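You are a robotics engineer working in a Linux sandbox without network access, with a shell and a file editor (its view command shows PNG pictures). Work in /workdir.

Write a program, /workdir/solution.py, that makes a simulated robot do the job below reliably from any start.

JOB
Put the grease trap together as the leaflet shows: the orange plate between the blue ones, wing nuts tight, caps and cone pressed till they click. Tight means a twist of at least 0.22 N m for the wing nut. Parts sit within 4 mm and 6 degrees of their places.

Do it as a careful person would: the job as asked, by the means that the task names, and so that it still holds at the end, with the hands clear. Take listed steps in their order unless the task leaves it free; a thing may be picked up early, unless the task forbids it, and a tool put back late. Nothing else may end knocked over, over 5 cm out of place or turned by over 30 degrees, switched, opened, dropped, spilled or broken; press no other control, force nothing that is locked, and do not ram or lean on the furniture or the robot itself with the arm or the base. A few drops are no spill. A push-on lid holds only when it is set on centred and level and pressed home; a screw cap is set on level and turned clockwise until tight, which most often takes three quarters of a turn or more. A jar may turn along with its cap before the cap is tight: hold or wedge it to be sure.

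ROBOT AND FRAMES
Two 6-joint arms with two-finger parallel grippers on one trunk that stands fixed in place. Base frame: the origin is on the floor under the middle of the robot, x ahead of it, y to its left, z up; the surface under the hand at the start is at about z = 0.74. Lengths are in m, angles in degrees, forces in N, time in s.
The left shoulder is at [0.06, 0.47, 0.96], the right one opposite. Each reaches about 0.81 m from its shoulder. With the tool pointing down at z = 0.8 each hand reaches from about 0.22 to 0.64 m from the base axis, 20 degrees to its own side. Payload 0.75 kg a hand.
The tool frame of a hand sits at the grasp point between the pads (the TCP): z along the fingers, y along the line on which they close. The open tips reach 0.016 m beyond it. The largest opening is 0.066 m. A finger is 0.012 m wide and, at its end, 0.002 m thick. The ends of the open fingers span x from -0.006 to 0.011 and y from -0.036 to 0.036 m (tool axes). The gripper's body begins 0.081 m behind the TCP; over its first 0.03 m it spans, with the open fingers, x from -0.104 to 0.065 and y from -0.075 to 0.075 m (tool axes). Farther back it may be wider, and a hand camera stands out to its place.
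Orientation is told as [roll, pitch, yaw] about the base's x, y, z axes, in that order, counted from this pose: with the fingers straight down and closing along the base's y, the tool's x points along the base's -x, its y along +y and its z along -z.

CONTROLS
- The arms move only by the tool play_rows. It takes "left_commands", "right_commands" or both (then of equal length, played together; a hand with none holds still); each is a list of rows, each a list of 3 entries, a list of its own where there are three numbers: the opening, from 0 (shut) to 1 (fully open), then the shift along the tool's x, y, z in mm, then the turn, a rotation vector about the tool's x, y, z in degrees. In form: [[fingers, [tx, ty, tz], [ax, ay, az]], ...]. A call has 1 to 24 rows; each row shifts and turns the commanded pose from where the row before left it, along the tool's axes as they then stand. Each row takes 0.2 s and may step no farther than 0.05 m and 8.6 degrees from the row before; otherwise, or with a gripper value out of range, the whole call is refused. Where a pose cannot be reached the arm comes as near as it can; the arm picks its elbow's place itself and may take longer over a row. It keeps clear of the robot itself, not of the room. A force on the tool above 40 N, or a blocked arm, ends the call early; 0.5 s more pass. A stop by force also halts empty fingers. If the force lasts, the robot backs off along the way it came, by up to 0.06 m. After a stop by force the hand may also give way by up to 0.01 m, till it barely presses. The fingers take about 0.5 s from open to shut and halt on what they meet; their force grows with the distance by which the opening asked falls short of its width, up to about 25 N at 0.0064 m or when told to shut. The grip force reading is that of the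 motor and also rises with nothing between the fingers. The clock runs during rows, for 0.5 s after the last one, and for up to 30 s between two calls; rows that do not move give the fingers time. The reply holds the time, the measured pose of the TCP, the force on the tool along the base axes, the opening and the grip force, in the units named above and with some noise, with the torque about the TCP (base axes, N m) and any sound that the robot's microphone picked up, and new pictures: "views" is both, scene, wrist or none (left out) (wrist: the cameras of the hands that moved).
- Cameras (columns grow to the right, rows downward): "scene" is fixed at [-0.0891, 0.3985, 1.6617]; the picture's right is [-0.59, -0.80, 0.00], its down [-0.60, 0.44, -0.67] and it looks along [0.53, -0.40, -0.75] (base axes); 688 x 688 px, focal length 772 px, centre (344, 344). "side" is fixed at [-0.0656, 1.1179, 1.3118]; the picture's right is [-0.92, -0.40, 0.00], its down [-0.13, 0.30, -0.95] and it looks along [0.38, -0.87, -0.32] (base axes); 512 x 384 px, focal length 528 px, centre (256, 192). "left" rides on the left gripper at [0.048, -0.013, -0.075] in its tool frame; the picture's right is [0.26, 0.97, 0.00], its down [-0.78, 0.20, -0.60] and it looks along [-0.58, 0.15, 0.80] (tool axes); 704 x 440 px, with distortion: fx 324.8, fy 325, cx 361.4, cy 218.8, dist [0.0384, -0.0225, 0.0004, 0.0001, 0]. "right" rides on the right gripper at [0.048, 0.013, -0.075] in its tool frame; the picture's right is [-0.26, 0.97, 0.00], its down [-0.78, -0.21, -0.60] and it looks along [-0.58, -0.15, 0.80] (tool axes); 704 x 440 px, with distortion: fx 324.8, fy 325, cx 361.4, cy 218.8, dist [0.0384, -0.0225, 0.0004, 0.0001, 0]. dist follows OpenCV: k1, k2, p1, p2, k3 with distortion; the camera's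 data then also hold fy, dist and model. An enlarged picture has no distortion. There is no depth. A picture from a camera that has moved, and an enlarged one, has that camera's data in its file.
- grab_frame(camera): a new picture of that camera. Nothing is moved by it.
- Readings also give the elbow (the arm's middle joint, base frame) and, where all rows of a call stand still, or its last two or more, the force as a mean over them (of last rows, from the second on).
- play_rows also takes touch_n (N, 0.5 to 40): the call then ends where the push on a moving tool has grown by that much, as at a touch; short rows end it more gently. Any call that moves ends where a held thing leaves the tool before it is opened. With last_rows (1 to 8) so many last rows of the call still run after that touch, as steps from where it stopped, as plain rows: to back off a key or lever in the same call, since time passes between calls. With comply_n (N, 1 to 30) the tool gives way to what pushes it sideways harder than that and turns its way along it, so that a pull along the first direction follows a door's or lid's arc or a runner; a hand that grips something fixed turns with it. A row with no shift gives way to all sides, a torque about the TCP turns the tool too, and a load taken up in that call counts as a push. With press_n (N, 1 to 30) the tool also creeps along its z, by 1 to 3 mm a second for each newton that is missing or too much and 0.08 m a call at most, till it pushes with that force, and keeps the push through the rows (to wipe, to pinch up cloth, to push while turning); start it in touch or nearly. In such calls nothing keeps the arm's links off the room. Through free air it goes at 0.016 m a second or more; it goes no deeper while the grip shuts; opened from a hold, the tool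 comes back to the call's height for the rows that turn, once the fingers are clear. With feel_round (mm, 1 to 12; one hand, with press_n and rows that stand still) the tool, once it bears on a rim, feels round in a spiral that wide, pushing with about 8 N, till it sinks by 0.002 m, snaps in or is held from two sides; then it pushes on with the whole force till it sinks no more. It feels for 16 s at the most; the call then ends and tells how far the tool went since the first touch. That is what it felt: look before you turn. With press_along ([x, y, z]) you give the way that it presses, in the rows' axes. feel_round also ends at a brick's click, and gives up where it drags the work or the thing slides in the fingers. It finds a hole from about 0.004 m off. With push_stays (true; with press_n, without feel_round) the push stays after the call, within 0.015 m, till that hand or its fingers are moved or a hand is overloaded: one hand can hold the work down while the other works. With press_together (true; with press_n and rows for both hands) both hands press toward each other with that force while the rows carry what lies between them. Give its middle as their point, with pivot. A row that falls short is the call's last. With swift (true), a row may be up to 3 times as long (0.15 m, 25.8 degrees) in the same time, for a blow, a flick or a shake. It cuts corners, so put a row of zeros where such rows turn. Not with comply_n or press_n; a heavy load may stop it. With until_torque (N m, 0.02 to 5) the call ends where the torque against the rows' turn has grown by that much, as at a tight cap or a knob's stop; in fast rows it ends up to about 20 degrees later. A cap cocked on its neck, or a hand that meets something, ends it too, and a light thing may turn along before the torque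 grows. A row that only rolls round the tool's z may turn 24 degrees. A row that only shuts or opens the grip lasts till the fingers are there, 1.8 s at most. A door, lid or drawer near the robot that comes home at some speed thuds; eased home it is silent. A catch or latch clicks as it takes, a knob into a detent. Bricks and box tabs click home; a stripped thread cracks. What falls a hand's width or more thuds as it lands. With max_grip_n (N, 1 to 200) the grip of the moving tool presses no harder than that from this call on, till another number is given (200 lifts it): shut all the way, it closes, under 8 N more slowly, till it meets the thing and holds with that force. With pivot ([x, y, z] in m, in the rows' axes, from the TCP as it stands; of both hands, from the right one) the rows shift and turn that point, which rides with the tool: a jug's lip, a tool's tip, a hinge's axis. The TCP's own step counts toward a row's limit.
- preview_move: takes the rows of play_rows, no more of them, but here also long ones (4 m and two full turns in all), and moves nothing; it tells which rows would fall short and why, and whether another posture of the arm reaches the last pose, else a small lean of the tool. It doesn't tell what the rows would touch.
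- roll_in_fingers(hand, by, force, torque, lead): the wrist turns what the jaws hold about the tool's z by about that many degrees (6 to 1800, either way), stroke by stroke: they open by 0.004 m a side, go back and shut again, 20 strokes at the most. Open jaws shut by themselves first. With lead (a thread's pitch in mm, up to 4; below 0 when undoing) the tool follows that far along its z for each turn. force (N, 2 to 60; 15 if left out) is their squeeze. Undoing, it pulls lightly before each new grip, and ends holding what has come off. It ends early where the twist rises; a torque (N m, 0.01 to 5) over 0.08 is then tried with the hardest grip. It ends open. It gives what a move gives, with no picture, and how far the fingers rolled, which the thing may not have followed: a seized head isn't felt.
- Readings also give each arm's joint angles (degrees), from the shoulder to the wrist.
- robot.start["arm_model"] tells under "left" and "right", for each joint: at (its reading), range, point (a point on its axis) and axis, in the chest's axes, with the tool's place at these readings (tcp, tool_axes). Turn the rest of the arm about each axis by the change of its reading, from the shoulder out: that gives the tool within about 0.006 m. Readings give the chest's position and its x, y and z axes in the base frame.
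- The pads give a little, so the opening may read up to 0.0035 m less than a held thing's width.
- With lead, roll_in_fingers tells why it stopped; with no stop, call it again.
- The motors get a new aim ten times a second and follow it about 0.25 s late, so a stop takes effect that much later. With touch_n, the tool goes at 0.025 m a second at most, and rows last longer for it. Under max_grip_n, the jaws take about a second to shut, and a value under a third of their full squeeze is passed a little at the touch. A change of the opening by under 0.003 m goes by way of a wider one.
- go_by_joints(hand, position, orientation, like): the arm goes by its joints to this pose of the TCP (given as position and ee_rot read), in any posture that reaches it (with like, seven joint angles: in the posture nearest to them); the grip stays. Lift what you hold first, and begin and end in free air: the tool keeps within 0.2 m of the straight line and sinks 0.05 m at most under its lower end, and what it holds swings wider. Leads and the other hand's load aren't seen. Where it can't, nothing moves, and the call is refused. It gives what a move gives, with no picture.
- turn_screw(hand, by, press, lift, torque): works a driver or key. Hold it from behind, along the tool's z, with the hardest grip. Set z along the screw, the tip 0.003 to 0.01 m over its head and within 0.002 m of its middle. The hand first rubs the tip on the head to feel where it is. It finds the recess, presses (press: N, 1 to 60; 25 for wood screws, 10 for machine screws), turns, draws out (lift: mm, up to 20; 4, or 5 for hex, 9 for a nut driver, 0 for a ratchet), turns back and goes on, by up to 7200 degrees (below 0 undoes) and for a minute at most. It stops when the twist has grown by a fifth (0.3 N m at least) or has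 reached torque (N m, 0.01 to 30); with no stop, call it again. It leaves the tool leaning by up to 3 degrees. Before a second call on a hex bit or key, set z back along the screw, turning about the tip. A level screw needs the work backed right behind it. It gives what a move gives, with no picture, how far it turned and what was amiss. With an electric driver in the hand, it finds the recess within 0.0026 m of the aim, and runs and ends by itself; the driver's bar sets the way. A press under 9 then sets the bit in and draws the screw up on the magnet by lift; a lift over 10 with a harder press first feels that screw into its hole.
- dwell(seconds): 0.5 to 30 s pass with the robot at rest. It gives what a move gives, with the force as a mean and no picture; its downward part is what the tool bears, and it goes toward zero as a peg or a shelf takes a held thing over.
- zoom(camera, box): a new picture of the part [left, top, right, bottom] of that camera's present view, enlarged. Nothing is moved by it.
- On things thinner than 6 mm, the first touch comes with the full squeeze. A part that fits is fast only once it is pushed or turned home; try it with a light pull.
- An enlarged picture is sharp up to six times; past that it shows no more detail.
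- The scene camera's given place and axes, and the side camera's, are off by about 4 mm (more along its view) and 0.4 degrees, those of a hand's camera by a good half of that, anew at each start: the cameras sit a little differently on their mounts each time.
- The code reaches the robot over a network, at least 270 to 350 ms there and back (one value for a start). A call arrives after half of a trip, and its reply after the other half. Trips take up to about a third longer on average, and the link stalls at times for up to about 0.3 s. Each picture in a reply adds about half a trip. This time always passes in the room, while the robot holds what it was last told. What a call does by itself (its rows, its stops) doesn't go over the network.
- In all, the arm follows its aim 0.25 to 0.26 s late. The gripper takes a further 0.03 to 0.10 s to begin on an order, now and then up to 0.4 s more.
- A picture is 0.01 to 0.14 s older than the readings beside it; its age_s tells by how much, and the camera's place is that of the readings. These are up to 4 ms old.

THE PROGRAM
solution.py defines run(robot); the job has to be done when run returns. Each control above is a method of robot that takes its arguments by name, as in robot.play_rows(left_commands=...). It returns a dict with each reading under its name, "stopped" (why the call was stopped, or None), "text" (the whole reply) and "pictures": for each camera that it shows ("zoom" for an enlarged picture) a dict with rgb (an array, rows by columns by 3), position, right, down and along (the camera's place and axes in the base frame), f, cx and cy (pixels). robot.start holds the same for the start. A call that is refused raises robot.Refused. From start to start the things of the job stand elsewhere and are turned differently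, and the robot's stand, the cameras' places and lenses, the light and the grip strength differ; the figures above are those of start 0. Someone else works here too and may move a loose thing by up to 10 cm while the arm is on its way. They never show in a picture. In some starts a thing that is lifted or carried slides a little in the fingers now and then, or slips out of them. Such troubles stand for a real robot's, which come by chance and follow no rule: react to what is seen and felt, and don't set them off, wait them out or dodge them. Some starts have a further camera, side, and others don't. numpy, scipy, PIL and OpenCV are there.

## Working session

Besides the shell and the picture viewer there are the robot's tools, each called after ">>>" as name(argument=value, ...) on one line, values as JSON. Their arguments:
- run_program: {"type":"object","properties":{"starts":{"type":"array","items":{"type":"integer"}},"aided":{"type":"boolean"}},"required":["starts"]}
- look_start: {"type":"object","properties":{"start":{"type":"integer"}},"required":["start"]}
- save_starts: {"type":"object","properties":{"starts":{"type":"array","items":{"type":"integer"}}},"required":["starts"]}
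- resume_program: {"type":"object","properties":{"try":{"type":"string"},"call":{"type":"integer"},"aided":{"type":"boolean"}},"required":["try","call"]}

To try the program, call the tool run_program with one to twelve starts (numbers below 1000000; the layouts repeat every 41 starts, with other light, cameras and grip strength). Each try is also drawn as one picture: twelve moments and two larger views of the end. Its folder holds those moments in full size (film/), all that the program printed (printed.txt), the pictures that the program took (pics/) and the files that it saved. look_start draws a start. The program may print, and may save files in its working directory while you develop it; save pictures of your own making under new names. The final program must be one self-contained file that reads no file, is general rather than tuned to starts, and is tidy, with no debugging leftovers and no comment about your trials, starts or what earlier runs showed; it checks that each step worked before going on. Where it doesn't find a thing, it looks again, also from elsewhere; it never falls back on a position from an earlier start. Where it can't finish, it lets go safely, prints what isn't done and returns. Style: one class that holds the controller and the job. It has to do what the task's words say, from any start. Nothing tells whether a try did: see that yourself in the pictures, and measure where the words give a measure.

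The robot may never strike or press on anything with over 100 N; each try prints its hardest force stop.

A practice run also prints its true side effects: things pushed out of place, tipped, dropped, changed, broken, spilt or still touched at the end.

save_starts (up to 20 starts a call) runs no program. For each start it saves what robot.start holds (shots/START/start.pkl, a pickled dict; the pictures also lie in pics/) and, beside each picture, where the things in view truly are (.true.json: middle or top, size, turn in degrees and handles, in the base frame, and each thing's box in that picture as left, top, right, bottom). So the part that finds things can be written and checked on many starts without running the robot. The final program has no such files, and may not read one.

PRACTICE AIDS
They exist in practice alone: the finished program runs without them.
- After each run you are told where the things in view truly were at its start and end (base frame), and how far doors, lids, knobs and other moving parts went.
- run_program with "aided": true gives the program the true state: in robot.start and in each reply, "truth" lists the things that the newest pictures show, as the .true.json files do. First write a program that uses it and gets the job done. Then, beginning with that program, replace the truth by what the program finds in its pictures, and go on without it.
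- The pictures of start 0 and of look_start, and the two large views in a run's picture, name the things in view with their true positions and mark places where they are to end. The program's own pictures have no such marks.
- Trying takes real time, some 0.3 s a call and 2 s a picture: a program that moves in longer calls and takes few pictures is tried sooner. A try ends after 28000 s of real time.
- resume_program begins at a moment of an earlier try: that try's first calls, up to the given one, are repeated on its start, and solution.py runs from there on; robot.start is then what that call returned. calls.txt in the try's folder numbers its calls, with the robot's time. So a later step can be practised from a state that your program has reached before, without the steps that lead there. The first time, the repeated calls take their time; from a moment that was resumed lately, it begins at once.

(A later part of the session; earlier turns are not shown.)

```bash
cd /workdir; cat tmp/stats.py tmp/sum.sh tmp/ed.py; grep -n "LOOKOUTS\|LANDMARKS\|ARM_ERROR\|LOCAL_ERROR" src/*.py; sed -n 1,60p src/e_where.py; cat dev/fake.py
```

```text
import re,sys,glob,numpy as np
rows=[]
for r in sys.argv[1:]:
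    pics=[]
    for l in open(f'/workdir/runs/{r}/log.txt'):
        m=re.search(r'picture (v\d+_\w+)',l)
        if m: pics.append((m[1],[]))
        m=re.search(r'\]    (\w+(?: in| out)?) +(ok|BAD) +m([\d.]+) n(\d+) s(\d+)',l)
        if m and pics: pics[-1][1].append((m[1],m[2],float(m[3]),int(m[4]),int(m[5])))
    print('==',r,len(pics))
    for p,f in pics:
        g=[x for x in f if x[3]>=30]
        if not g: continue
        w=sum(x[2]*x[3] for x in g)/sum(x[3] for x in g)
        if w<.6 or any(x[1]=='BAD' or x[4]>20 for x in g): print(p,f'{w:.2f}',' | '.join(f'{x[0]} {x[1]} m{x[2]} n{x[3]} s{x[4]}' for x in g))
#!/bin/bash
for r in "$@"; do echo "== $r"; grep -hE "CHECKPOINT|TAKE|INSERT|SET DOWN|HAUL|TIGHTEN|FIND|SETBACK|RECOVER|!!|RESTS|PRESS" /workdir/runs/$r/log.txt | grep -v "grown by" | cut -c1-${W:-150}; done
def sub(f,a,b,n=1):
    f='/workdir/'+f; s=open(f).read(); assert s.count(a)>=1,(f,a); assert n==0 or s.count(a)==n,(f,a,s.count(a)); open(f,'w').write(s.replace(a,b))
def between(f,a,b,new):
    """replace from the start of a up to the start of b (None = end)"""
    f='/workdir/'+f; s=open(f).read(); assert s.count(a)==1,(f,a,s.count(a)); i=s.index(a); j=len(s) if b is None else s.index(b,i+1); open(f,'w').write(s[:i]+new+s[j:])
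src/b_arm.py:14:ARM_ERROR = np.diag(np.r_[np.radians(OFFSET_ERROR), np.radians(FLEX_ERROR), BASE_ERROR])
src/b_arm.py:15:LOCAL_ERROR = spread(0.0009, 0.28)
src/e_where.py:7:LANDMARKS = ("tank", "lid", "rack")
src/e_where.py:15:LOOKOUTS = {hand: [frame([x, y * SIDE[hand], 0.99], attitude(azimuth * SIDE[hand], -10))
src/g_core.py:29:                                     rows=self.enrol(ARM_ERROR), local=self.enrol(LOCAL_ERROR),
src/g_core.py:137:        self.cov[np.ix_(arm.local, arm.local)] += (1 - keep ** 2) * LOCAL_ERROR ** 2
src/h_look.py:67:    def look(self, camera, *names, points=None, marks=LANDMARKS):
src/h_look.py:87:        near = [n for n in without(layout, name, *LANDMARKS)
src/i_find.py:9:            for pose in LOOKOUTS[hand]:
src/i_find.py:134:                if name in LANDMARKS:
src/i_find.py:162:                self.calibrate(hand, LOOKOUTS[hand][1])
src/j_handle.py:21:            self.calibrate(hand, LOOKOUTS[hand][0])
src/l_job.py:49:            if self.lost & set(LANDMARKS):
# ---------------------------------------------------------------- searching a picture

WORK_AREA = np.array([[0.18, -0.85], [0.9, 0.75]])
FIND_ERROR = spread([0.007, 0.007, 0.00015], [0.05, 0.05, 6])
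THINGS = ("tank", "rack", "lid", "basket", "baffle in", "baffle out", "weir", "cone", "cap", "pipe", "vent",
          "nut in", "nut out")
LANDMARKS = ("tank", "lid", "rack")
UPRIGHT = np.eye(4)
FALL_ERROR = spread([0.007, 0.007, 0.006], 8)
PERIODS = {"tank": 360, "rack": 360, "lid": 180, "basket": 180, "baffle": 180, "weir": 180, "nut": 180}
PLATE_TUMBLES = ((87.5, 0), (65, 0), (40, 0), (18, 0))
TUMBLES = {"baffle": PLATE_TUMBLES, "weir": PLATE_TUMBLES, "basket": ((90, 0), (35, 0), (0, 25)),
           "lid": ((0, 0), (18, 0), (0, 22), (0, 48)), "pipe": ((86.5, 0), (180, 0)), "cone": ((77, 0), (180, 0)),
           "cap": ((90, 0), (180, 0)), "vent": ((90, 0), (180, 0)), "nut": ((0, 90), (0, 139), (0, 180))}
LOOKOUTS = {hand: [frame([x, y * SIDE[hand], 0.99], attitude(azimuth * SIDE[hand], -10))
                   for x, y, azimuth in ((0.33, 0.12, -25), (0.33, 0.42, 0), (0.48, 0.25, -60))] for hand in HANDS}


def sort_of(name):
    return name.split()[0]


def shape_of(name):
    return SHAPES[sort_of(name)]


def tumbled(name):
    """The ways in which a fallen part may lie on the bench, the one on its side first."""
    rests = [frame(axes=rx(roll) @ ry(pitch)) for pitch, roll in TUMBLES[sort_of(name)]]
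    clouds = [apply(rest, shape_of(name).points) for rest in rests]
    return [shifted(rest, -np.r_[(points.min(0) + points.max(0))[:2] / 2, points[:, 2].min()])
            for rest, points in zip(rests, clouds)]


def box_round(shape, pose, margin=0.01):
    return apply(pose, corners(*np.c_[shape.low - margin, shape.high + margin] * 1000))


def lookout_for(hand, point):
    """A pose from which a hand's camera sees a point from close by."""
    azimuth = math.degrees(math.atan2(*(point - SHOULDER[hand])[1::-1]))
    at = np.r_[point[:2], max(point[2] + 0.11, 0.9)] - rz(azimuth) @ [0.06, 0, 0]
    return drawn_in(hand, frame(at, attitude(azimuth)), 0.58)


def area_grid(area, step, height=BENCH):
    spots = np.mgrid[area[0, 0]:area[1, 0]:step, area[0, 1]:area[1, 1]:step].reshape(2, -1).T
    return np.c_[spots, np.full(len(spots), height)]


def sample(view, table, points, layer=None):
    """What a table over the picture's pixels holds at these points; its frame stands for all outside."""
    pixels = project(view, points)
    column, row = (np.clip(pixels[..., k] + 0.5, 0, view.size[k] - 1).astype(np.int32) for k in (0, 1))
    return table[row, column] if layer is None else table[layer, row, column]


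def unseen(view):
    mask = np.ones(view.blind.shape, bool)
    mask[2:-2, 2:-2] = view.blind[2:-2, 2:-2] > 0
"""Kinematic stand-in for the robot: tests the planning and the job logic offline."""
import sys; sys.path.insert(0,'/workdir/dev'); sys.path.insert(0,'/workdir/tmp')
from lib import *
import lays,os
class Rob:
    class Refused(Exception): pass
class Fake(V.GreaseTrapJob):
    def __init__(s,st,seed=0,nudge=0.,slip=0.):
        r=Rob(); r.start=pickle.load(open(f'/workdir/shots/{st}/start.pkl','rb'))
        s.rng=np.random.default_rng(seed*1000+st); s.t=0; s.calls=0; s.log=[]; s.W=lays.layout(st); s.on={n:None for n in s.W}
        for n in V.RACKED: s.put(n,s.W[n],'rack')
        xt,yt=s.W['tank'][:2,3]; s.B=np.array([[xt-.29,yt-.70],[xt+.12,yt+.70]]); s.nudge,s.slip=nudge,slip; s.warned=set(); s.tag=f'{st}_{seed}'; s.turns={}
        super().__init__(r)
        for a in s.arms.values(): a.mount_known=True
    def put(s,n,T,on=None): s.W[n]=V.inv(s.true(on))@T if on else T; s.on[n]=on
    def true(s,n):
        if n in V.HANDS: return s.tool(n)
        return s.true(s.on[n])@s.W[n] if s.on[n] else s.W[n]
    def truths(s): return {n:s.true(n) for n in s.W}
    def say(s,*a): s.log.append(' '.join(map(str,a)))
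    def warn(s,w):
        if w not in s.warned: s.warned.add(w); s.say('<<'+w+'>>')
    def call(s,c,**a): s.t+=1; s.calls+=1; return {}
    def anchor(s,h): pass
    def go(s,h,T): s.note_pose(h,T); s.arms[h].aim=T
    def drive(s,paths,rest=1,free=True,push=None):
        if push is not None: return s.note_sound('snap')
        n=max(map(len,paths.values())); s.t+=(n+rest)*.2+1.0*(n//24+1); s.calls+=n//24+1
        for k in range(n):
            for h,p in paths.items():
                T=p[min(k,len(p)-1)]; U=V.drawn_in(h,T)
                if V.distance(T,U)>.003: s.warn(f'reach {h} {s.doing} {V.distance(T,U)*1000:.0f}')
                s.go(h,U); a=s.arms[h]; held=[m for m in s.W if s.on[m]==h]
                if not held and not s.pinch: a.opening=a.grip*V.WIDEST
                if free and k%2==0 and not s.pinch:
                    L=V.without(s.truths(),*held,s.doing.split(':')[-1])
                    if V.clearance(L,h,U,a.opening)<-.002: s.warn(f'touch {h} {s.doing} '+str([m for m in L if V.clearance({m:L[m]},h,U,a.opening)<-.002][:3])+f' op{a.opening*1000:.0f}')
                    if n>6:
                        c=lambda h:np.vstack([V.surface(q,V.ConvexHull(q).simplices,.03) for q in s.robot_pieces(h)])
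                        if V.distance(s.tool('left'),s.tool('right'))<.45 and k%4==0 and V.cKDTree(c('left')).query(c('right'))[0].min()<.015: s.warn(f'arms {s.doing}')
                if free and held and n>6 and s.rng.random()<s.slip/n:
                    s.drop(held[0]); a.opening=0; raise V.Setback('the held thing left the tool')
        if s.pinch: s.put('tank',V.level_pose([s.tool(h)[:3,3] for h in V.HANDS],[s.pinch[h] for h in V.HANDS]))
    pinch=None; doing=''
    def scatter(s,n,at,lo,hi,rest=np.eye(4)):
        for k in range(400):
            a=s.rng.uniform(0,6.3); T=V.frame([*(at[:2,3]+s.rng.uniform(lo,hi+k*.0005)*np.array([np.cos(a),np.sin(a)])),V.BENCH],V.rz(V.heading(at)+s.rng.uniform(-20,20)))@rest
            p=V.apply(T,V.shape_of(n).cloud)
            if (p[:,:2]>s.B[0]+.01).all() and (p[:,:2]<s.B[1]+[.1,0]).all() and V.gap_to({m:U for m,U in s.truths().items() if m!=n and s.on[m]!=n},p,.01)>0 and not (np.abs(V.apply(V.inv(s.true('tank')),T[:3,3])[:2])<[.14,.08]).all()*(n!='tank'): return s.put(n,T)
    def drop(s,n):
        R=[np.eye(4)]+V.tumbled(n); k=1 if n in V.RACKED else 0 if n=='lid' else s.rng.integers(2) if n=='basket' else s.rng.integers(len(R)); s.say(f'*drop {n} {k}*'); s.scatter(n,s.true(n),0,.03,V.frame(axes=V.rz(s.rng.uniform(0,360)))@R[k])
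    def set_opening(s,o,*hands):
        s.t+=1.6; s.calls+=1
        if o==0 and len(hands)==2: s.pinch={h:(V.inv(s.true('tank'))@s.tool(h))[:3,3] for h in hands}
        elif o: s.pinch=None
        for h in hands:
            a=s.arms[h]; a.grip=min(o/V.WIDEST,1); a.opening=min(o,V.WIDEST)
            if o==0 and s.pinch: a.opening=.0027
            if o==0 and not s.pinch and V.distance(s.true(s.p.name)@s.p.grip,s.tool(h))<.006: s.put(s.p.name,s.true(s.p.name),h); a.opening=s.p.family.width
            for m in s.W:
                if o and s.on[m]==h:
                    s.put(m,V.lifted(s.true(m),-s.p.drop*(s.p.place is not None)),V.SEATS[m].host if s.p.place is not None else None)
                    if s.p.place is not None and m not in V.NUTS: s.W[m]=V.SEATS[m].places[0]
    def picture(s,camera,points=None): s.t+=.5; s.calls+=1; s.pics+=1
    pics=0
    def measure(s,view,camera,name,slack=None):
        T=s.true(name); ok=V.distance(T,s.pose(name))<.015
        b=s.bodies[name]
        if ok:
            T=T@V.twist(s.rng.standard_normal(6)*[.0003,.0003,.0001,.001,.001,.003],np.zeros(3))
            b.place=V.inv(s.pose(b.holder))@T if b.holder else T
        return V.Record(good=ok,count=200,match=.8 if ok else .05)
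    def find_lost(s):
        for c in s.viewpoints(): break
        for n in sorted(s.lost,key=V.THINGS.index):
            h=s.on[n] if s.on[n] in s.W else None
            s.add(n,s.W[n] if h else s.true(n),V.FIND_ERROR,h)
        sought,s.lost=s.lost,set(); s.t+=5
        for n in sought:
            if n in s.fallen: s.examine(n)
    def survey(s): s.find_lost(); s.bench=s.B.copy(); s.t+=25; s.tight()
    def tight(s):
        s.bench+=[[.01,.03],[-.045,-.03]]
        if os.environ.get('TIGHT'): y=np.concatenate([V.apply(T,V.shape_of(n).points)[:,1] for n,T in s.truths().items()]); s.bench[:,1]=y.min()-.01,y.max()+.01
    def take(s,p):
        s.p=p; s.doing='take:'+p.name
        if s.rng.random()<s.nudge and not s.on[p.name]: s.scatter(p.name,s.true(p.name),.05,.1); s.say(f'*nudge {p.name}*')
        s.say(f"{'' if p.place is not None else '>'}{p.name}:{p.hand[0]}{round(180-V.lean_of(p.goal@p.grip))}"); super().take(p)
    def deliver(s,p): s.doing='put:'+p.name; super().deliver(p)
    def haul(s,p):
        s.doing='haul:tank'
        if s.rng.random()<s.nudge: s.scatter('tank',s.true('tank'),.05,.1); s.say('*nudge tank*')
        s.say(f'HAUL{p.way[-1][:2,3].round(3)}@{s.t:.0f}'); super().haul(p)
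    def lower(s,h,goal,depth,step=.003):
        to=-depth if depth==.011 else 0; n=int((s.tool(h)[2,3]-goal[2,3]-to)/step)+2
        s.go(h,V.lifted(goal,to)); s.t+=1.25*n; s.calls+=n; return to
    def press(s,h,f): s.go(h,s.over_seat(s.plan,.008*(s.plan.name in V.NUTS))); s.t+=14
    def stroke(s,n,h):
        s.doing='turn:'+n; s.arms[h].grip=V.NUT_OPENING/V.WIDEST; s.settle(h,s.nut_grip(n,h)); s.t+=9; s.calls+=3; s.turns[n]=s.turns.get(n,0)+1
        s.put(n,V.lifted(s.true(n),-.0005)@V.frame(axes=V.rz(-170)),'tank'); s.measure(None,h,n); s.go(h,V.lifted(s.tool(h),.032)); return s.turns[n]>=12
    def advance(s):
        try: super().advance()
        except V.Setback as e:
            s.say(f'[{e}]')
            if 'left the tool' not in str(e) and 'not where' not in str(e):
                s.bad+=1
                if s.bad==1: pickle.dump({k:v for k,v in s.__dict__.items() if k not in('robot','lenses')},open(f'/workdir/tmp/fk/{s.tag}.pkl','wb'))
                if s.bad>2: raise RuntimeError('stop')
            raise
    bad=0
    def travel(s,h,goal): s.last=(h,s.tool(h),goal); super().travel(h,goal)
def one(a):
    import io,contextlib,traceback
    t0=time.time(); J=Fake(*a)
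    with contextlib.redirect_stdout(io.StringIO()):
        try: J.run()
        except RuntimeError: pass
        except Exception: J.say(traceback.format_exc())
    ok=len(J.seated)==11
    print(f"{a[0]}/{a[1]} {'ok' if ok else 'FAIL'} t{J.t:.0f} c{J.calls} p{J.pics} cpu{time.time()-t0:.0f}",' '.join(J.log)[:900] if not ok or '-v' in sys.argv else ' '.join(l for l in J.log if l[0] in '<>[*H'),flush=True)
    return ok,J.t
if __name__=='__main__':
    from multiprocessing import Pool
    seed,nudge,slip=int(sys.argv[1]),float(sys.argv[2]),float(sys.argv[3]); sts=[int(x) for x in sys.argv[4:] if x!='-v'] or range(41)
    r=np.array(Pool(int(os.environ.get("P",2))).map(one,[(st,seed,nudge,slip) for st in sts],1)); print('ok',r[:,0].sum(),'of',len(r),'mean time',r[r[:,0]>0,1].mean())
```

```bash
cd /workdir; cat src/b_arm.py | sed -n 1,107p; ls runs | tail -20; head -150 runs/037_start69/log.txt | cut -c1-170
```

```text
# ---------------------------------------------------------------- the arms

HANDS = ("left", "right")
SIDE = {"left": 1, "right": -1}
OTHER = {"left": "right", "right": "left"}
SHOULDER = {"left": np.array([0.06, 0.47, 0.96]), "right": np.array([0.06, -0.47, 0.96])}
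UPPER_ARM, FOREARM, HAND_LENGTH, REACH, WIDEST = np.array([0.06, 0, 0.3]), 0.3, 0.1997, 0.597, 0.066
LIMITS = np.array([(-170, 170), (-100, 68), (4, 172), (-170, 170), (12, 123), (-171, 171)])
STIFFNESS = np.array([43, 265, 227, 10.4, 37, 10.4])
SLUGGISH, MOST_BIAS = np.array([0, 0, 0, 2.5, 0, 0]), np.array([0.45, 3, 3, 1.2, 1.8, 0.8])
DOWN = np.diag([-1.0, 1, -1])
FLANGE = ry(90)
OFFSET_ERROR, FLEX_ERROR, BASE_ERROR = [1, 1, 1, 2.2, 2.2, 2.2], [0.08, 0.15, 0.6, 0.4], [0.009, 0.006, 0.005]
ARM_ERROR = np.diag(np.r_[np.radians(OFFSET_ERROR), np.radians(FLEX_ERROR), BASE_ERROR])
LOCAL_ERROR = spread(0.0009, 0.28)


def chain(hand, q):
    """The tool's pose at these joint angles (degrees), and a point on and the direction of each axis."""
    waist = rz(q[0])
    upper = waist @ ry(q[1])
    fore = upper @ ry(q[2] - 90)
    wrung = fore @ rx(q[3])
    bent = wrung @ ry(q[4])
    shoulder = SHOULDER[hand]
    elbow = shoulder + upper @ UPPER_ARM
    wrist = elbow + fore[:, 0] * FOREARM
    return Record(tool=frame(wrist + bent[:, 0] * HAND_LENGTH, bent @ rx(q[5]) @ FLANGE), links=(upper, fore, wrung),
                  points=np.array([shoulder, shoulder, elbow, elbow, wrist, wrist]),
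                  axes=np.array([waist[:, 2], upper[:, 1], fore[:, 1], fore[:, 0], bent[:, 1], bent[:, 0]]))


def wrist_of(hand, tool):
    return tool[:3, 3] - tool[:3, 2] * HAND_LENGTH - SHOULDER[hand]


def joints_for(hand, tool):
    """Joint angles with the elbow up; the arm is stretched toward a pose that lies too far."""
    wrist, upper = wrist_of(hand, tool), np.linalg.norm(UPPER_ARM)
    bend = math.acos(np.clip((wrist @ wrist - upper ** 2 - FOREARM ** 2) / (2 * upper * FOREARM), -1, 1))
    crook = math.atan2(UPPER_ARM[0], UPPER_ARM[2])
    lift = (math.atan2(math.hypot(wrist[0], wrist[1]), wrist[2]) - crook
            - math.atan2(FOREARM * math.sin(bend), upper + FOREARM * math.cos(bend)))
    waist, lift, bend = np.degrees([math.atan2(wrist[1], wrist[0]), lift, bend + crook])
    M = (rz(waist) @ ry(lift + bend - 90)).T @ tool[:3, :3] @ FLANGE.T
    return np.r_[waist, lift, bend, np.degrees([math.atan2(M[1, 0], -M[2, 0]), math.acos(np.clip(M[0, 0], -1, 1)),
                                                math.atan2(M[0, 1], M[0, 2])])]


def travel_left(q):
    """How far (degrees) the joint that is nearest to its limit may still go."""
    return np.min(np.minimum(q - LIMITS[:, 0], LIMITS[:, 1] - q))


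def jacobian(arm):
    return np.c_[np.cross(arm.axes, arm.tool[:3, 3] - arm.points), arm.axes].T


def weight_torques(arm):
    """Rough torques (N m) that the arm's own weight puts on its joints."""
    masses = ((8, (arm.points[1] + arm.points[2]) / 2, 2), (7, (arm.points[2] + arm.points[4]) / 2, 3),
              (9, apply(arm.tool, [-0.015, 0, -0.1]), 6))
    return sum(np.sum(arm.axes * np.cross(at - arm.points, [0, 0, -weight]), 1) * (np.arange(6) < carried)
               for weight, at, carried in masses)


def attitude(azimuth, tilt=0.0):
    """Tool axes with the fingers closing level, across `azimuth`, and their tips swung out along it."""
    return rz(azimuth) @ ry(-tilt) @ DOWN


def drawn_in(hand, tool, reach=0.603):
    """The pose, drawn level toward the shoulder if it lies too far."""
    wrist = wrist_of(hand, tool)
    far, most = math.hypot(wrist[0], wrist[1]), math.sqrt(max(reach ** 2 - wrist[2] ** 2, 0.01))
    return shifted(tool, wrist * [1, 1, 0] * min(most / far - 1, 0))


def corners(x, y, z):
    return np.array([(a, b, c) for a in x for b in y for c in z]) / 1000


BLADE = np.vstack([corners((-27.5, 24.4), (7, 33), [-59]), corners((-1.3, 8.7), (0, 0.8), [16.5])])


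def finger_pieces(opening):
    """Both fingers as convex pieces in the tool's frame: the blades first, then their roots."""
    knuckle = np.vstack([corners([17.6 + 10 * math.cos(a)], (7, 27), [-48.8 + 10 * math.sin(a)])
                         for a in np.radians(np.arange(-30, 151, 30))])
    return [(piece + [0, opening / 2, 0]) * [1, k, 1]
            for piece in (BLADE, knuckle, corners((-28, 21.5), (7, 27), (-74, -48))) for k in (1, -1)]


def body_pieces(hand):
    """The gripper's rail, its two camera housings and its motor, in the tool's frame."""
    return [corners((-33, 33), (-75, 75), (-112, -78)), corners((-108, -30), (-26, 26), (-145, -85)),
            corners((28, 68), np.array([-35, 9]) * SIDE[hand], (-108, -66)),
            corners((-32, 32), (-34, 34), (-220, -110))]


def link_pieces(arm):
    """The upper arm and forearm as boxes in the base frame."""
    upper, fore, wrung = arm.links
    return [apply(frame(arm.points[1], upper), corners((-30, 30), (-55, 55), (-90, 330))),
            apply(frame(arm.points[2], upper), corners((-90, 30), (-55, 55), (-32, 32))),
            apply(frame(arm.points[2], fore), corners((-25, 200), (-52, 52), (-30, 30))),
            apply(frame(arm.points[4], wrung), corners((-120, 20), (-36, 36), (-28, 28)))]
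027_start1
028_start1
029_start1
030_start1
031_start2
031_start3
032_start60
032_start61
033_start19
033_start20
034_start62
034_start63
035_start64
035_start65
036_start66
036_start67
037_start68
037_start69
037_start70
037_start71
[1 t0 r3]    left       ok  m0.72 n477 s2 step [ 2.38 -1.38 -0.14] [-0.05  0.1  -0.27] 
[1 t0 r3] picture v001_left.jpg
[2 t0 r5]    right      ok  m0.78 n457 s3 step [-1.61 -1.26 -0.47] [-0.2   0.36  0.05] 
[2 t0 r5] picture v002_right.jpg
[2 t0 r5] FIND {'tank', 'nut out', 'cone', 'baffle in', 'baffle out', 'vent', 'pipe', 'weir', 'rack', 'lid', 'basket', 'cap', 'nut in'}
[5 t10 r14]  drive l 28 to [0.25 0.54 0.96] miss [-2.14 -1.4  -2.92] [-0.2  0.7 -0.2] F [-0.2 -0.5  4. ] op 65.9 {'rest': 2}
[8 t19 r23]  drive r 27 to [ 0.25 -0.54  1.02] miss [-0.85  0.9  -4.  ] [0.3 0.8 0.2] F [ 5.  -2.4  2.6] op 65.9 {'rest': 2}
[9 t19 r25] picture v003_scene.jpg
[9 t19 r27]   confirm tank scene [ 0.53 -0.05  0.74] -91
[10 t19 r31] picture v004_scene.jpg
[10 t19 r31]    tank       ok  m0.79 n574 s1 step [ 0.15 -0.04  2.5 ] [0.08 0.19 0.  ] 
[10 t19 r31]   -> True
[10 t19 r33]   confirm rack scene [0.61 0.23 0.74] -84
[11 t19 r37] picture v005_scene.jpg
[11 t19 r37]    rack       ok  m0.79 n692 s2 step [-0.19  0.07  0.54] [-0.07 -0.16  0.01] 
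[11 t19 r37]    baffle in  ok  m0.83 n402 s0 step [ 0.16 -0.14 -0.24] [-0.23 -0.04 -0.07] 
[11 t19 r37]    baffle out ok  m0.82 n414 s0 step [ 0.08 -0.01 -0.25] [-0.17 -0.06 -0.05] 
[11 t19 r37]    weir       ok  m0.74 n443 s0 step [-0.1   0.15 -0.12] [-0.09 -0.08 -0.02] 
[11 t19 r37]   -> True
[11 t19 r38]   confirm lid scene [ 0.47 -0.47  0.74] -153
[12 t19 r41] picture v006_scene.jpg
[12 t19 r41]    lid        ok  m0.79 n916 s3 step [ 0.05 -0.08  1.28] [-0.17 -0.13  0.03] 
[12 t19 r41]   -> True
[12 t19 r42]   confirm basket scene [0.41 0.22 0.74] -16
[13 t19 r45] picture v007_scene.jpg
[13 t19 r45]    basket     ok  m0.59 n618 s5 step [ 0.24 -0.02 -0.72] [0.11 0.17 0.05] 
[13 t19 r45]   -> True
[13 t19 r46]   confirm cone scene [ 0.4  -0.16  0.74] 136
[14 t19 r48] picture v008_scene.jpg
[14 t19 r49]    cone       ok  m0.85 n484 s2 step [-0.03  0.06  0.61] [-0.03 -0.06 -0.24] 
[14 t19 r49]   -> True
[14 t19 r49]   confirm cap scene [ 0.41 -0.05  0.74] 145
[15 t19 r51] picture v009_scene.jpg
[15 t19 r51]    cap        ok  m0.93 n150 s2 step [ 0.05 -0.03 -0.49] [ 0.05  0.04 -0.01] 
[15 t19 r51]   -> True
[15 t19 r51]   confirm pipe scene [0.32 0.05 0.74] 148
[16 t19 r54] picture v010_scene.jpg
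[16 t19 r54]    pipe       ok  m0.68 n518 s4 step [ 0.16 -0.08  0.11] [0.18 0.16 1.44] 
[16 t19 r54]   -> True
[16 t19 r54]   confirm vent scene [ 0.31 -0.16  0.74] 130
[17 t19 r56] picture v011_scene.jpg
[17 t19 r56]    vent       ok  m0.85 n246 s5 step [ 0.   -0.    0.01] [0.19 0.17 0.71] 
[17 t19 r56]   -> True
[17 t19 r57]   confirm nut in scene [0.42 0.04 0.74] -130
[18 t19 r60] picture v012_scene.jpg
[18 t19 r60]    nut in     ok  m0.86 n293 s0 step [-0.02  0.01  0.16] [-0.01 -0.01  0.  ] 
[18 t19 r60]   -> True
[18 t19 r61]   confirm nut out scene [ 0.3  -0.1   0.74] -150
[19 t19 r64] picture v013_scene.jpg
[19 t19 r65]    nut out    ok  m0.84 n295 s0 step [-0.02  0.01  0.14] [ 0.01 -0.    0.04] 
[19 t19 r65]   -> True
[20 t19 r67] picture v014_scene.jpg
[21 t39 r71]  drive l 11 to [0.33 0.42 0.99] miss [ 0.3   0.19 -2.8 ] [-0.1  0.3  0.2] F [-6.2  0.7 -3.1] op 65.9 {'rest': 2}
[22 t39 r72] picture v015_left.jpg
[22 t39 r72]    rack       ok  m0.81 n62 s6 step [ 6.59 -9.59  7.86] [-0.23 -1.21 -4.  ] 
[23 t39 r74] picture v016_left.jpg
[23 t39 r74] FIND bench [[-0.283, -0.696], [0.075, 0.65]]
[24 t42 r77] CHECKPOINT surveyed
[24 t42 r77] TAKE basket left tilt 0 cost 0.1
[25 t46 r84]  drive l 12 to [0.41 0.22 0.86] miss [-0.58  2.66 -4.16] [ 0.8  0.4 -0.3] F [-5.5  4.2  1.7] op 65.9 {'rest': 2}
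[26 t46 r87] picture v017_left.jpg
[26 t46 r87]    tank       BAD m0.03 n37 s0 step [-1.43 -1.59 -0.98] [-0.21 -0.17  0.05] 
[26 t46 r87]    rack       ok  m0.47 n631 s8 step [  1.09 -10.31 -14.45] [ 0.76 -0.24  0.15] 
[26 t46 r87]    basket     ok  m0.47 n460 s6 step [-8.11 -1.52 -1.13] [ 0.31 -0.17 -0.06] 
[27 t49 r90]  drive l  5 to [0.41 0.22 0.83] miss [-0.35 -0.79  0.29] [-0.1 -0.1  0. ] F [ 1.3 -1.4  2.7] op 25.9 
[28 t51 r92]  drive l  3 to [0.41 0.22 0.8 ] miss [-0.1  -0.53  0.17] [-0.1 -0.2  0.1] F [ 1.6 -0.9  2.5] op 25.9 
[29 t52 r94]  opening 0 [7.7]
[30 t54 r97]  drive l  4 to [0.41 0.22 0.83] miss [-0.63 -0.9  -1.98] [-0.1  0.6 -0.2] F [ 0.4 -0.3 -6.3] op 7.7 {'rest': 2}
[31 t54 r99] picture v018_left.jpg
[31 t54 r99]    tank       BAD m0.42 n21 s7 step [-2.51  0.76 -3.63] [ 0.33  0.32 -0.3 ] 
[31 t54 r99]    rack       BAD m0.23 n197 s2 step [-0.19  0.01 -1.78] [ 0.26  0.26 -0.  ] 
[31 t54 r100]    basket     BAD m0.43 n401 s16 step [-4.74  4.71 -2.4 ] [-1.21  0.9  -0.21] 
[31 t54 r100] SET DOWN basket left [0.37 0.3  0.74]
[32 t60 r108]  drive l 18 to [0.37 0.29 0.83] miss [ 0.39 -0.12  0.44] [ 0.1 -0.2  0.2] F [ 6.4 -3.4 -4.1] op 7.7 {'rest': 2}
[33 t60 r110] picture v019_left.jpg
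[33 t60 r110]    rack       BAD m0.13 n227 s6 step [-2.39 -3.13  2.35] [ 0.03 -0.24 -0.36] 
[33 t60 r110]    basket     BAD m0.42 n385 s12 step [ 3.03  4.16 -2.82] [-2.45  0.87 -0.36] 
[34 t62 r113]  drive l  1 to [0.37 0.29 0.82] miss [ 0.92 -0.17  1.64] [-0.  -0.3  0.1] F [0.6 0.3 2.8] op 7.7 
[35 t64 r115]  drive l  2 to [0.37 0.29 0.81] miss [0.04 0.21 0.94] [0.2 0.2 0. ] F [-0.6 -0.3  2.6] op 7.7 
[36 t65 r117]  drive l  1 to [0.37 0.29 0.8 ] miss [ 1.43 -0.46  1.27] [-0.1 -0.3  0.1] F [ 2.1 -1.   3. ] op 7.7 {'free': False}
[37 t66 r118]  drive l  1 to [0.37 0.29 0.8 ] miss [ 1.35 -0.54  1.01] [ 0.  -0.3  0.1] F [ 2.1 -0.2  3.5] op 7.7 {'free': False}
[38 t67 r121]  drive l  1 to [0.37 0.29 0.8 ] miss [ 2.   -0.85  2.81] [-0.2 -0.5  0.1] F [0.6 0.7 7.9] op 8.0 {'free': False}
[39 t69 r123]  drive l  1 to [0.38 0.29 0.8 ] miss [ 0.09 -0.    0.2 ] [-0.  0. -0.] F [-1.2  1.  -1.6] op 8.0 {'free': False}
[40 t70 r125]  opening 20.4 [21.0]
[41 t72 r127]  drive l  6 to [0.38 0.29 0.83] miss [-0.23 -0.54 -1.17] [-0.1  0.3 -0.2] F [ 0.  -0.7 -5.8] op 21.0 
[42 t74 r130]  drive l  3 to [0.38 0.29 0.86] miss [-0.3  -0.23  0.94] [-0.2 -0.4 -0.4] F [ 1.2 -1.2 -5.7] op 65.6 {'rest': 2}
[43 t74 r132] picture v020_left.jpg
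[43 t74 r132]    tank       BAD m0.35 n67 s10 step [-4.55  0.98 -4.98] [ 0.26  0.87 -0.34] 
[43 t74 r132]    rack       BAD m0.32 n243 s5 step [-1.2  -2.87 -1.95] [-0.3   0.04 -0.27] 
[43 t74 r132]    basket     ok  m0.50 n454 s8 step [ 7.72 -0.98  0.01] [ 0.78 -0.01 -0.05] 
[43 t74 r133] TAKE pipe right tilt 10 cost 0.1
[45 t83 r141]  drive l 17 to [0.25 0.54 0.96] miss [ 0.83 -0.61  1.91] [ 0.5 -0.6  0.3] F [ 6.7  1.2 -0.4] op 65.6 {'rest': 2}
[47 t90 r148]  drive r 25 to [ 0.33 -0.12  0.99] miss [ 1.09 -0.58 -5.4 ] [-0.6  0.7 -0.3] F [-6.  -7.6 -2. ] op 65.9 {'rest': 2}
[48 t90 r150] picture v021_right.jpg
[48 t90 r150]    tank       ok  m0.76 n428 s6 step [-9.29  1.22 -1.66] [ 3.07  2.78 -2.7 ] 
[48 t90 r150]    lid        ok  m0.77 n401 s7 step [ 3.21 -0.24 -2.57] [0.3  0.06 0.44] 
[48 t90 r150]    rack       BAD m0.72 n28 s0 step [-0.01  0.05  0.17] [-0.   -0.03  0.03] 
[49 t95 r154]  drive r 10 to [0.32 0.05 0.88] miss [-1.5  -0.32 -3.06] [-0.1  0.1 -0. ] F [ -4.6 -10.7   0.5] op 65.9 {'rest': 2}
[50 t95 r156] picture v022_right.jpg
[50 t95 r156]    tank       ok  m0.96 n48 s0 step [-0.55 -0.24  0.55] [ 0.04  0.01 -0.07] 
[50 t95 r156]    rack       ok  m0.81 n395 s2 step [-1.17  0.37  0.98] [ 0.16 -0.11  0.09] 
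[50 t95 r156]    pipe       ok  m0.72 n301 s9 step [ 1.18 -0.14 -1.09] [-0.09  0.06 -0.28] 
[50 t95 r156]    cap        ok  m0.93 n69 s3 step [-0.03 -0.12 -0.64] [ 0.08  0.06 -0.09] 
[50 t95 r156]    nut in     ok  m0.87 n100 s0 step [ 0.06 -0.04 -0.05] [ 0.02  0.   -0.13] 
[51 t97 r158]  drive r  3 to [0.32 0.05 0.85] miss [ 0.1  -1.4  -2.43] [-0.4  0.1  0.2] F [1.  0.5 3. ] op 53.2 
[52 t99 r160]  drive r  4 to [0.32 0.05 0.81] miss [ 0.18 -0.44 -0.01] [-0.1  0.1 -0. ] F [-0.1 -0.3  3.6] op 53.2 
[53 t101 r163]  opening 0 [34.2]
[54 t103 r166]  drive r  4 to [0.32 0.05 0.84] miss [ 0.   -0.3  -2.78] [ 0.  -0.  -0.2] F [ 1.3  2.4 -5.5] op 34.2 {'rest': 2}
[55 t103 r168] picture v023_right.jpg
[55 t103 r168]    tank       ok  m0.96 n49 s1 step [-0.39 -0.26  0.66] [ 0.01  0.07 -0.07] 
[55 t103 r168]    rack       ok  m0.82 n248 s0 step [-0.23  0.67 -0.04] [0.06 0.07 0.06] 
[55 t103 r168]    pipe       ok  m0.66 n340 s1 step [ 0.78  0.46 -0.76] [-0.41  0.15  0.15] 
[55 t103 r168] SET DOWN pipe right [ 0.37 -0.28  0.74]
[57 t111 r180]  drive r 25 to [ 0.38 -0.28  0.84] miss [1.76 0.44 6.13] [ 0.5 -0.7  0.4] F [-0.3  1.5  3.3] op 34.2 {'rest': 2}
[58 t111 r182] picture v024_right.jpg
[58 t111 r182]    tank       ok  m0.58 n94 s2 step [-2.   -0.65 -2.16] [-0.4   0.1   0.17] 
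[58 t111 r182]    lid        ok  m0.83 n349 s8 step [-1.34  1.47 -0.96] [ 0.19  0.1  -0.09] 
[58 t111 r182]    pipe       ok  m0.69 n337 s0 step [-0.    0.02 -0.03] [-0.02  0.07  0.18] 
[59 t113 r185]  drive r  2 to [ 0.38 -0.28  0.83] miss [0.76 0.93 1.3 ] [ 0.1 -0.3 -0.1] F [0.3 0.2 3.3] op 34.2 
[60 t115 r187]  drive r  2 to [ 0.38 -0.28  0.81] miss [ 0.27  0.92 -0.13] [ 0.   0.  -0.1] F [ 0.7 -0.2  3.4] op 34.2 
[61 t116 r189]  drive r  1 to [ 0.38 -0.28  0.81] miss [0.38 1.13 0.58] [ 0.1 -0.  -0. ] F [0.1 1.3 3.3] op 34.2 {'free': False}
[62 t117 r192]  drive r  1 to [ 0.38 -0.28  0.81] miss [0.13 0.33 0.98] [ 0.  -0.1 -0. ] F [0.6 0.9 4.8] op 34.2 {'free': False}
[63 t119 r194]  drive r  1 to [ 0.38 -0.28  0.8 ] miss [2.23 1.01 3.85] [ 0.3 -0.6  0.1] F [-3.9 -0.6 13.5] op 34.0 {'free': False}
[64 t120 r196]  drive r  1 to [ 0.38 -0.28  0.81] miss [0.19 0.22 0.3 ] [ 0.  -0.1  0. ] F [ 0.7  0.5 -1.2] op 34.0 {'free': False}
[65 t121 r197]  opening 47.2 [47.1]
[66 t124 r200]  drive r  8 to [ 0.38 -0.28  0.85] miss [-0.28 -0.11 -0.82] [0.1 0.3 0.2] F [ 1.1  0.4 -5.9] op 47.1 
[67 t126 r202]  drive r  3 to [ 0.38 -0.28  0.88] miss [-0.01  0.27 -0.61] [-0.2 -0.1 -0.2] F [ 0.5  1.1 -5.9] op 66.0 {'rest': 2}
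[68 t126 r203] picture v025_right.jpg
[68 t126 r203]    tank       ok  m0.70 n201 s5 step [-0.7  -0.92  0.5 ] [-0.21  0.21  0.06] 
[68 t126 r204]    lid        ok  m0.80 n345 s6 step [-0.12  1.15 -0.53] [ 0.12  0.07 -0.05] 
[68 t126 r204]    pipe       ok  m0.70 n305 s7 step [-2.18 -1.49 -1.06] [ 0.07 -0.    0.27] 
[68 t126 r205] TAKE cap right tilt 20 cost 0.9
[70 t137 r218]  drive r 24 to [ 0.41 -0.04  0.81] miss [-1.12 -2.45 -3.47] [-0.6  0.3 -0.2] F [-1.2 -0.5  2.4] op 66.0 {'rest': 2}
[71 t137 r220] picture v026_right.jpg
[71 t137 r220]    tank       ok  m0.95 n76 s3 step [-1.87 -0.57 -0.97] [0.01 0.25 0.08] 
[71 t137 r220]    cap        ok  m0.84 n103 s1 step [-0.06  0.71 -0.34] [-0.02  0.02 -0.02] 
[71 t137 r220]    cone       BAD m0.00 n87 s0 step [ 0.06 -0.09  0.05] [-0.02 -0.    0.  ] 
[71 t137 r220] SETBACK not where it was: cone
[72 t139 r222] CHECKPOINT setback
[72 t139 r222] RECOVER
[73 t140 r224]  drive r  1 to [ 0.41 -0.05  0.8 ] miss [-0.   -0.12 -0.12] [ 0.   0.1 -0.1] F [-0.5 -3.   0.1] op 66.0 {'free': False}
[74 t141 r225]  opening 74.0 [66.0]
[75 t143 r228]  drive r  5 to [ 0.41 -0.05  0.83] miss [ 0.88  1.52 -0.11] [ 0.3 -0.1  0. ] F [ 4.6  7.4 -4.7] op 66.0 
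[76 t145 r230]  drive r  3 to [ 0.41 -0.05  0.85] miss [-0.8  -0.92 -1.49] [ 0.   0.2 -0.3] F [ 0.8  1.5 -5.7] op 66.0 {'rest': 2}
[76 t145 r230] FIND {'cone'}
[79 t158 r244]  drive r 36 to [ 0.25 -0.54  1.02] miss [-3.93 -0.44  3.83] [-0.3 -0.3  0.2] F [ 3.7 -2.5  2.6] op 66.0 {'rest': 2}
[80 t158 r245] picture v027_scene.jpg
[80 t158 r246]    tank       ok  m0.79 n572 s3 step [-0.23  0.09 -0.31] [ 0.03 -0.08  0.03] 
[80 t158 r246]    rack       ok  m0.74 n402 s0 step [ 0.03 -0.01  0.06] [ 0.03 -0.03 -0.01] 
[80 t158 r246]    lid        ok  m0.83 n355 s1 step [-0.11 -0.09  0.16] [-0.03 -0.03 -0.04] 
```

```bash
cd /workdir; python tmp/stats.py 034_start63 035_start64 035_start65 037_start68 037_start70 037_start71 | cut -c1-220
```

```text
== 034_start63 134
v029_right 0.83 nut out ok m0.83 n186 s36
v040_left 0.79 tank ok m0.75 n213 s6 | rack ok m0.84 n536 s3 | basket ok m0.75 n412 s29
v066_right 0.58 lid ok m0.52 n82 s2 | tank ok m0.77 n125 s15 | pipe ok m0.53 n368 s0
v067_scene 0.75 tank ok m0.75 n85 s29
v069_right 0.69 pipe ok m0.66 n200 s26 | tank ok m0.8 n63 s6
v070_right 0.70 tank ok m0.71 n375 s20 | lid ok m0.66 n289 s16 | pipe ok m0.72 n297 s21
v094_left 0.30 lid BAD m0.41 n300 s31 | nut in BAD m0.17 n256 s6
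v095_left 0.64 lid BAD m0.41 n270 s30 | rack ok m0.83 n825 s1 | nut in BAD m0.18 n196 s13
v098_left 0.76 lid ok m0.7 n236 s3 | rack ok m0.84 n859 s2 | nut in BAD m0.43 n182 s11
v117_right 0.59 nut out ok m0.57 n220 s2 | tank ok m0.72 n34 s4
v120_right 0.59 lid ok m0.62 n364 s1 | nut out ok m0.54 n258 s0
v121_right 0.59 lid ok m0.61 n375 s0 | nut out ok m0.55 n260 s1
v122_right 0.59 lid ok m0.63 n401 s1 | nut out ok m0.54 n261 s0
v131_right 0.73 tank BAD m0.62 n157 s49 | vent ok m0.83 n186 s3
== 035_start64 140
v063_left 0.71 tank ok m0.71 n314 s3 | lid BAD m0.28 n59 s5 | rack ok m0.75 n48 s2 | baffle out ok m0.92 n105 s2
v072_right 0.66 lid ok m0.77 n156 s1 | tank ok m0.77 n157 s27 | pipe ok m0.56 n362 s0
v101_left 0.71 lid ok m0.72 n261 s0 | rack ok m0.8 n615 s2 | nut in BAD m0.37 n177 s6
v117_scene 0.59 tank ok m0.59 n94 s2
v121_right 0.58 nut out ok m0.58 n206 s3
v122_right 0.56 lid ok m0.47 n92 s0 | nut out ok m0.61 n150 s5
v124_right 0.59 tank ok m0.74 n50 s3 | lid ok m0.59 n359 s17 | nut out ok m0.54 n198 s4
v125_right 0.59 tank ok m0.7 n50 s5 | lid ok m0.6 n352 s19 | nut out ok m0.54 n206 s8
v126_right 0.60 tank ok m0.74 n49 s6 | lid ok m0.61 n355 s18 | nut out ok m0.54 n199 s5
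v128_right 0.59 tank ok m0.76 n49 s6 | lid ok m0.59 n368 s15 | nut out ok m0.55 n177 s2
v129_right 0.60 tank ok m0.77 n52 s6 | lid ok m0.6 n354 s21 | nut out ok m0.56 n178 s1
v130_right 0.58 lid ok m0.62 n259 s3 | nut out ok m0.52 n167 s1
v136_right 0.51 tank BAD m0.42 n120 s4 | lid ok m0.54 n151 s4 | vent ok m0.6 n78 s12
v137_right 0.56 tank ok m0.48 n118 s9 | lid ok m0.64 n63 s3 | vent ok m0.59 n130 s1
v138_right 0.63 lid ok m0.7 n353 s1 | vent BAD m0.43 n127 s12
== 035_start65 150
v028_left 0.71 tank ok m0.73 n384 s12 | rack ok m0.69 n361 s36
v038_left 0.78 tank ok m0.78 n128 s3 | rack ok m0.79 n513 s23 | pipe ok m0.75 n279 s3
v048_left 0.55 rack BAD m0.34 n161 s14 | nut in ok m0.8 n138 s4
v067_scene 0.72 tank ok m0.8 n182 s10 | baffle in ok m0.7 n582 s27
v073_scene 0.75 tank ok m0.74 n192 s4 | baffle out ok m0.76 n528 s22
v074_left 0.73 tank ok m0.7 n347 s25 | baffle out ok m0.79 n181 s5
v087_left 0.67 pipe ok m0.63 n311 s36 | tank ok m0.8 n102 s5
v088_scene 0.64 tank ok m0.57 n223 s3 | pipe ok m0.86 n69 s27
v092_left 0.79 pipe ok m0.86 n82 s35 | tank ok m0.72 n89 s32
v096_right 0.67 tank BAD m0.43 n229 s1 | rack ok m0.79 n286 s4 | pipe ok m0.68 n135 s4 | cap ok m0.88 n93 s1
v114_left 0.57 nut in ok m0.57 n158 s7
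v124_right 0.72 tank ok m0.66 n96 s9 | nut out ok m0.67 n150 s8 | vent ok m0.81 n140 s28
v129_scene 0.58 tank ok m0.58 n83 s14
v131_right 0.72 nut out ok m0.7 n174 s8 | tank ok m0.79 n35 s22
v132_right 0.46 lid BAD m0.0 n91 s0 | nut out ok m0.75 n145 s12
v133_right 0.67 tank ok m0.8 n48 s21 | lid BAD m0.73 n572 s54 | rack ok m0.48 n169 s7 | nut out ok m0.65 n184 s4
v134_right 0.65 tank ok m0.78 n45 s19 | lid BAD m0.66 n345 s36 | rack ok m0.48 n78 s7 | nut out ok m0.68 n174 s7
v136_right 0.74 tank ok m0.8 n48 s5 | lid ok m0.72 n342 s23 | rack ok m0.97 n62 s1 | nut out ok m0.68 n177 s3
v137_right 0.73 tank ok m0.82 n47 s5 | lid ok m0.7 n340 s22 | rack ok m0.95 n67 s5 | nut out ok m0.67 n170 s1
== 037_start68 146
v010_scene 0.55 pipe ok m0.55 n337 s1
v016_left 0.74 tank ok m0.71 n48 s5 | lid ok m0.9 n36 s2 | basket ok m0.71 n437 s28 | nut in ok m0.8 n104 s8
v044_scene 0.80 tank ok m0.77 n190 s4 | basket ok m0.86 n114 s26
v061_scene 0.79 tank ok m0.8 n105 s3 | baffle out ok m0.79 n120 s23
v086_left 0.72 tank ok m0.66 n299 s5 | lid BAD m0.69 n245 s61 | pipe ok m0.81 n241 s9
v100_left 0.64 rack ok m0.77 n775 s0 | nut in BAD m0.0 n152 s0
v110_left 0.59 nut in ok m0.59 n193 s4
v140_scene 0.85 tank ok m0.86 n96 s35 | lid ok m0.84 n527 s13 | cone ok m0.88 n111 s5
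== 037_start70 134
v007_scene 0.75 basket ok m0.75 n572 s24
v018_left 0.79 tank ok m0.94 n55 s8 | lid ok m0.91 n110 s4 | basket ok m0.75 n413 s29 | nut in ok m0.73 n90 s22
v052_scene 0.76 tank ok m0.77 n306 s3 | baffle in ok m0.76 n484 s32
v058_scene 0.74 tank ok m0.75 n294 s1 | baffle out ok m0.73 n417 s25
v068_left 0.69 rack ok m0.78 n416 s1 | pipe ok m0.57 n320 s21
v071_left 0.75 tank ok m0.73 n145 s28 | pipe ok m0.76 n305 s2
v075_right 0.71 lid ok m0.84 n257 s3 | cap BAD m0.0 n78 s0 | vent ok m0.78 n59 s10 | nut out ok m0.85 n145 s2
== 037_start71 144
v007_scene 0.68 basket ok m0.68 n626 s30
v016_left 0.56 rack ok m0.56 n388 s5
v020_left 0.78 tank ok m0.86 n175 s1 | rack ok m0.83 n192 s3 | basket ok m0.71 n425 s25 | nut in ok m0.81 n76 s2
v024_right 0.86 tank ok m0.91 n58 s0 | cap ok m0.8 n97 s22 | nut in ok m0.88 n155 s8
v032_right 0.84 tank ok m0.76 n185 s3 | lid ok m0.89 n135 s1 | cone ok m0.86 n333 s4 | cap ok m0.9 n83 s22
v034_right 0.75 tank ok m0.78 n51 s4 | lid ok m0.81 n311 s25 | cone ok m0.69 n383 s0
v049_left 0.75 tank ok m0.7 n346 s1 | lid ok m0.69 n184 s5 | basket ok m0.81 n422 s34
v058_left 0.71 lid ok m0.87 n70 s0 | rack ok m0.73 n512 s1 | tank ok m0.69 n321 s9 | baffle out ok m0.65 n176 s29
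v078_left 0.83 pipe ok m0.93 n124 s1 | tank ok m0.72 n110 s26
v080_left 0.75 tank ok m0.68 n199 s7 | lid BAD m0.65 n199 s37 | pipe ok m0.9 n208 s17
v081_right 0.63 lid ok m0.89 n178 s2 | cap BAD m0.0 n91 s0 | vent ok m0.77 n90 s9
v100_left 0.71 lid ok m0.76 n468 s3 | rack ok m0.7 n60 s2 | nut in BAD m0.6 n177 s61
v102_left 0.60 nut in BAD m0.6 n173 s63
v103_left 0.70 lid ok m0.74 n448 s2 | rack ok m0.66 n70 s2 | nut in ok m0.62 n170 s35
v108_left 0.56 nut in ok m0.56 n164 s9
v127_right 0.65 tank ok m0.79 n51 s4 | lid BAD m0.64 n582 s38 | rack ok m0.95 n36 s2 | nut out ok m0.57 n165 s8
v128_right 0.65 tank ok m0.81 n45 s3 | lid ok m0.6 n331 s25 | rack ok m0.86 n58 s2 | nut out ok m0.64 n167 s2
```

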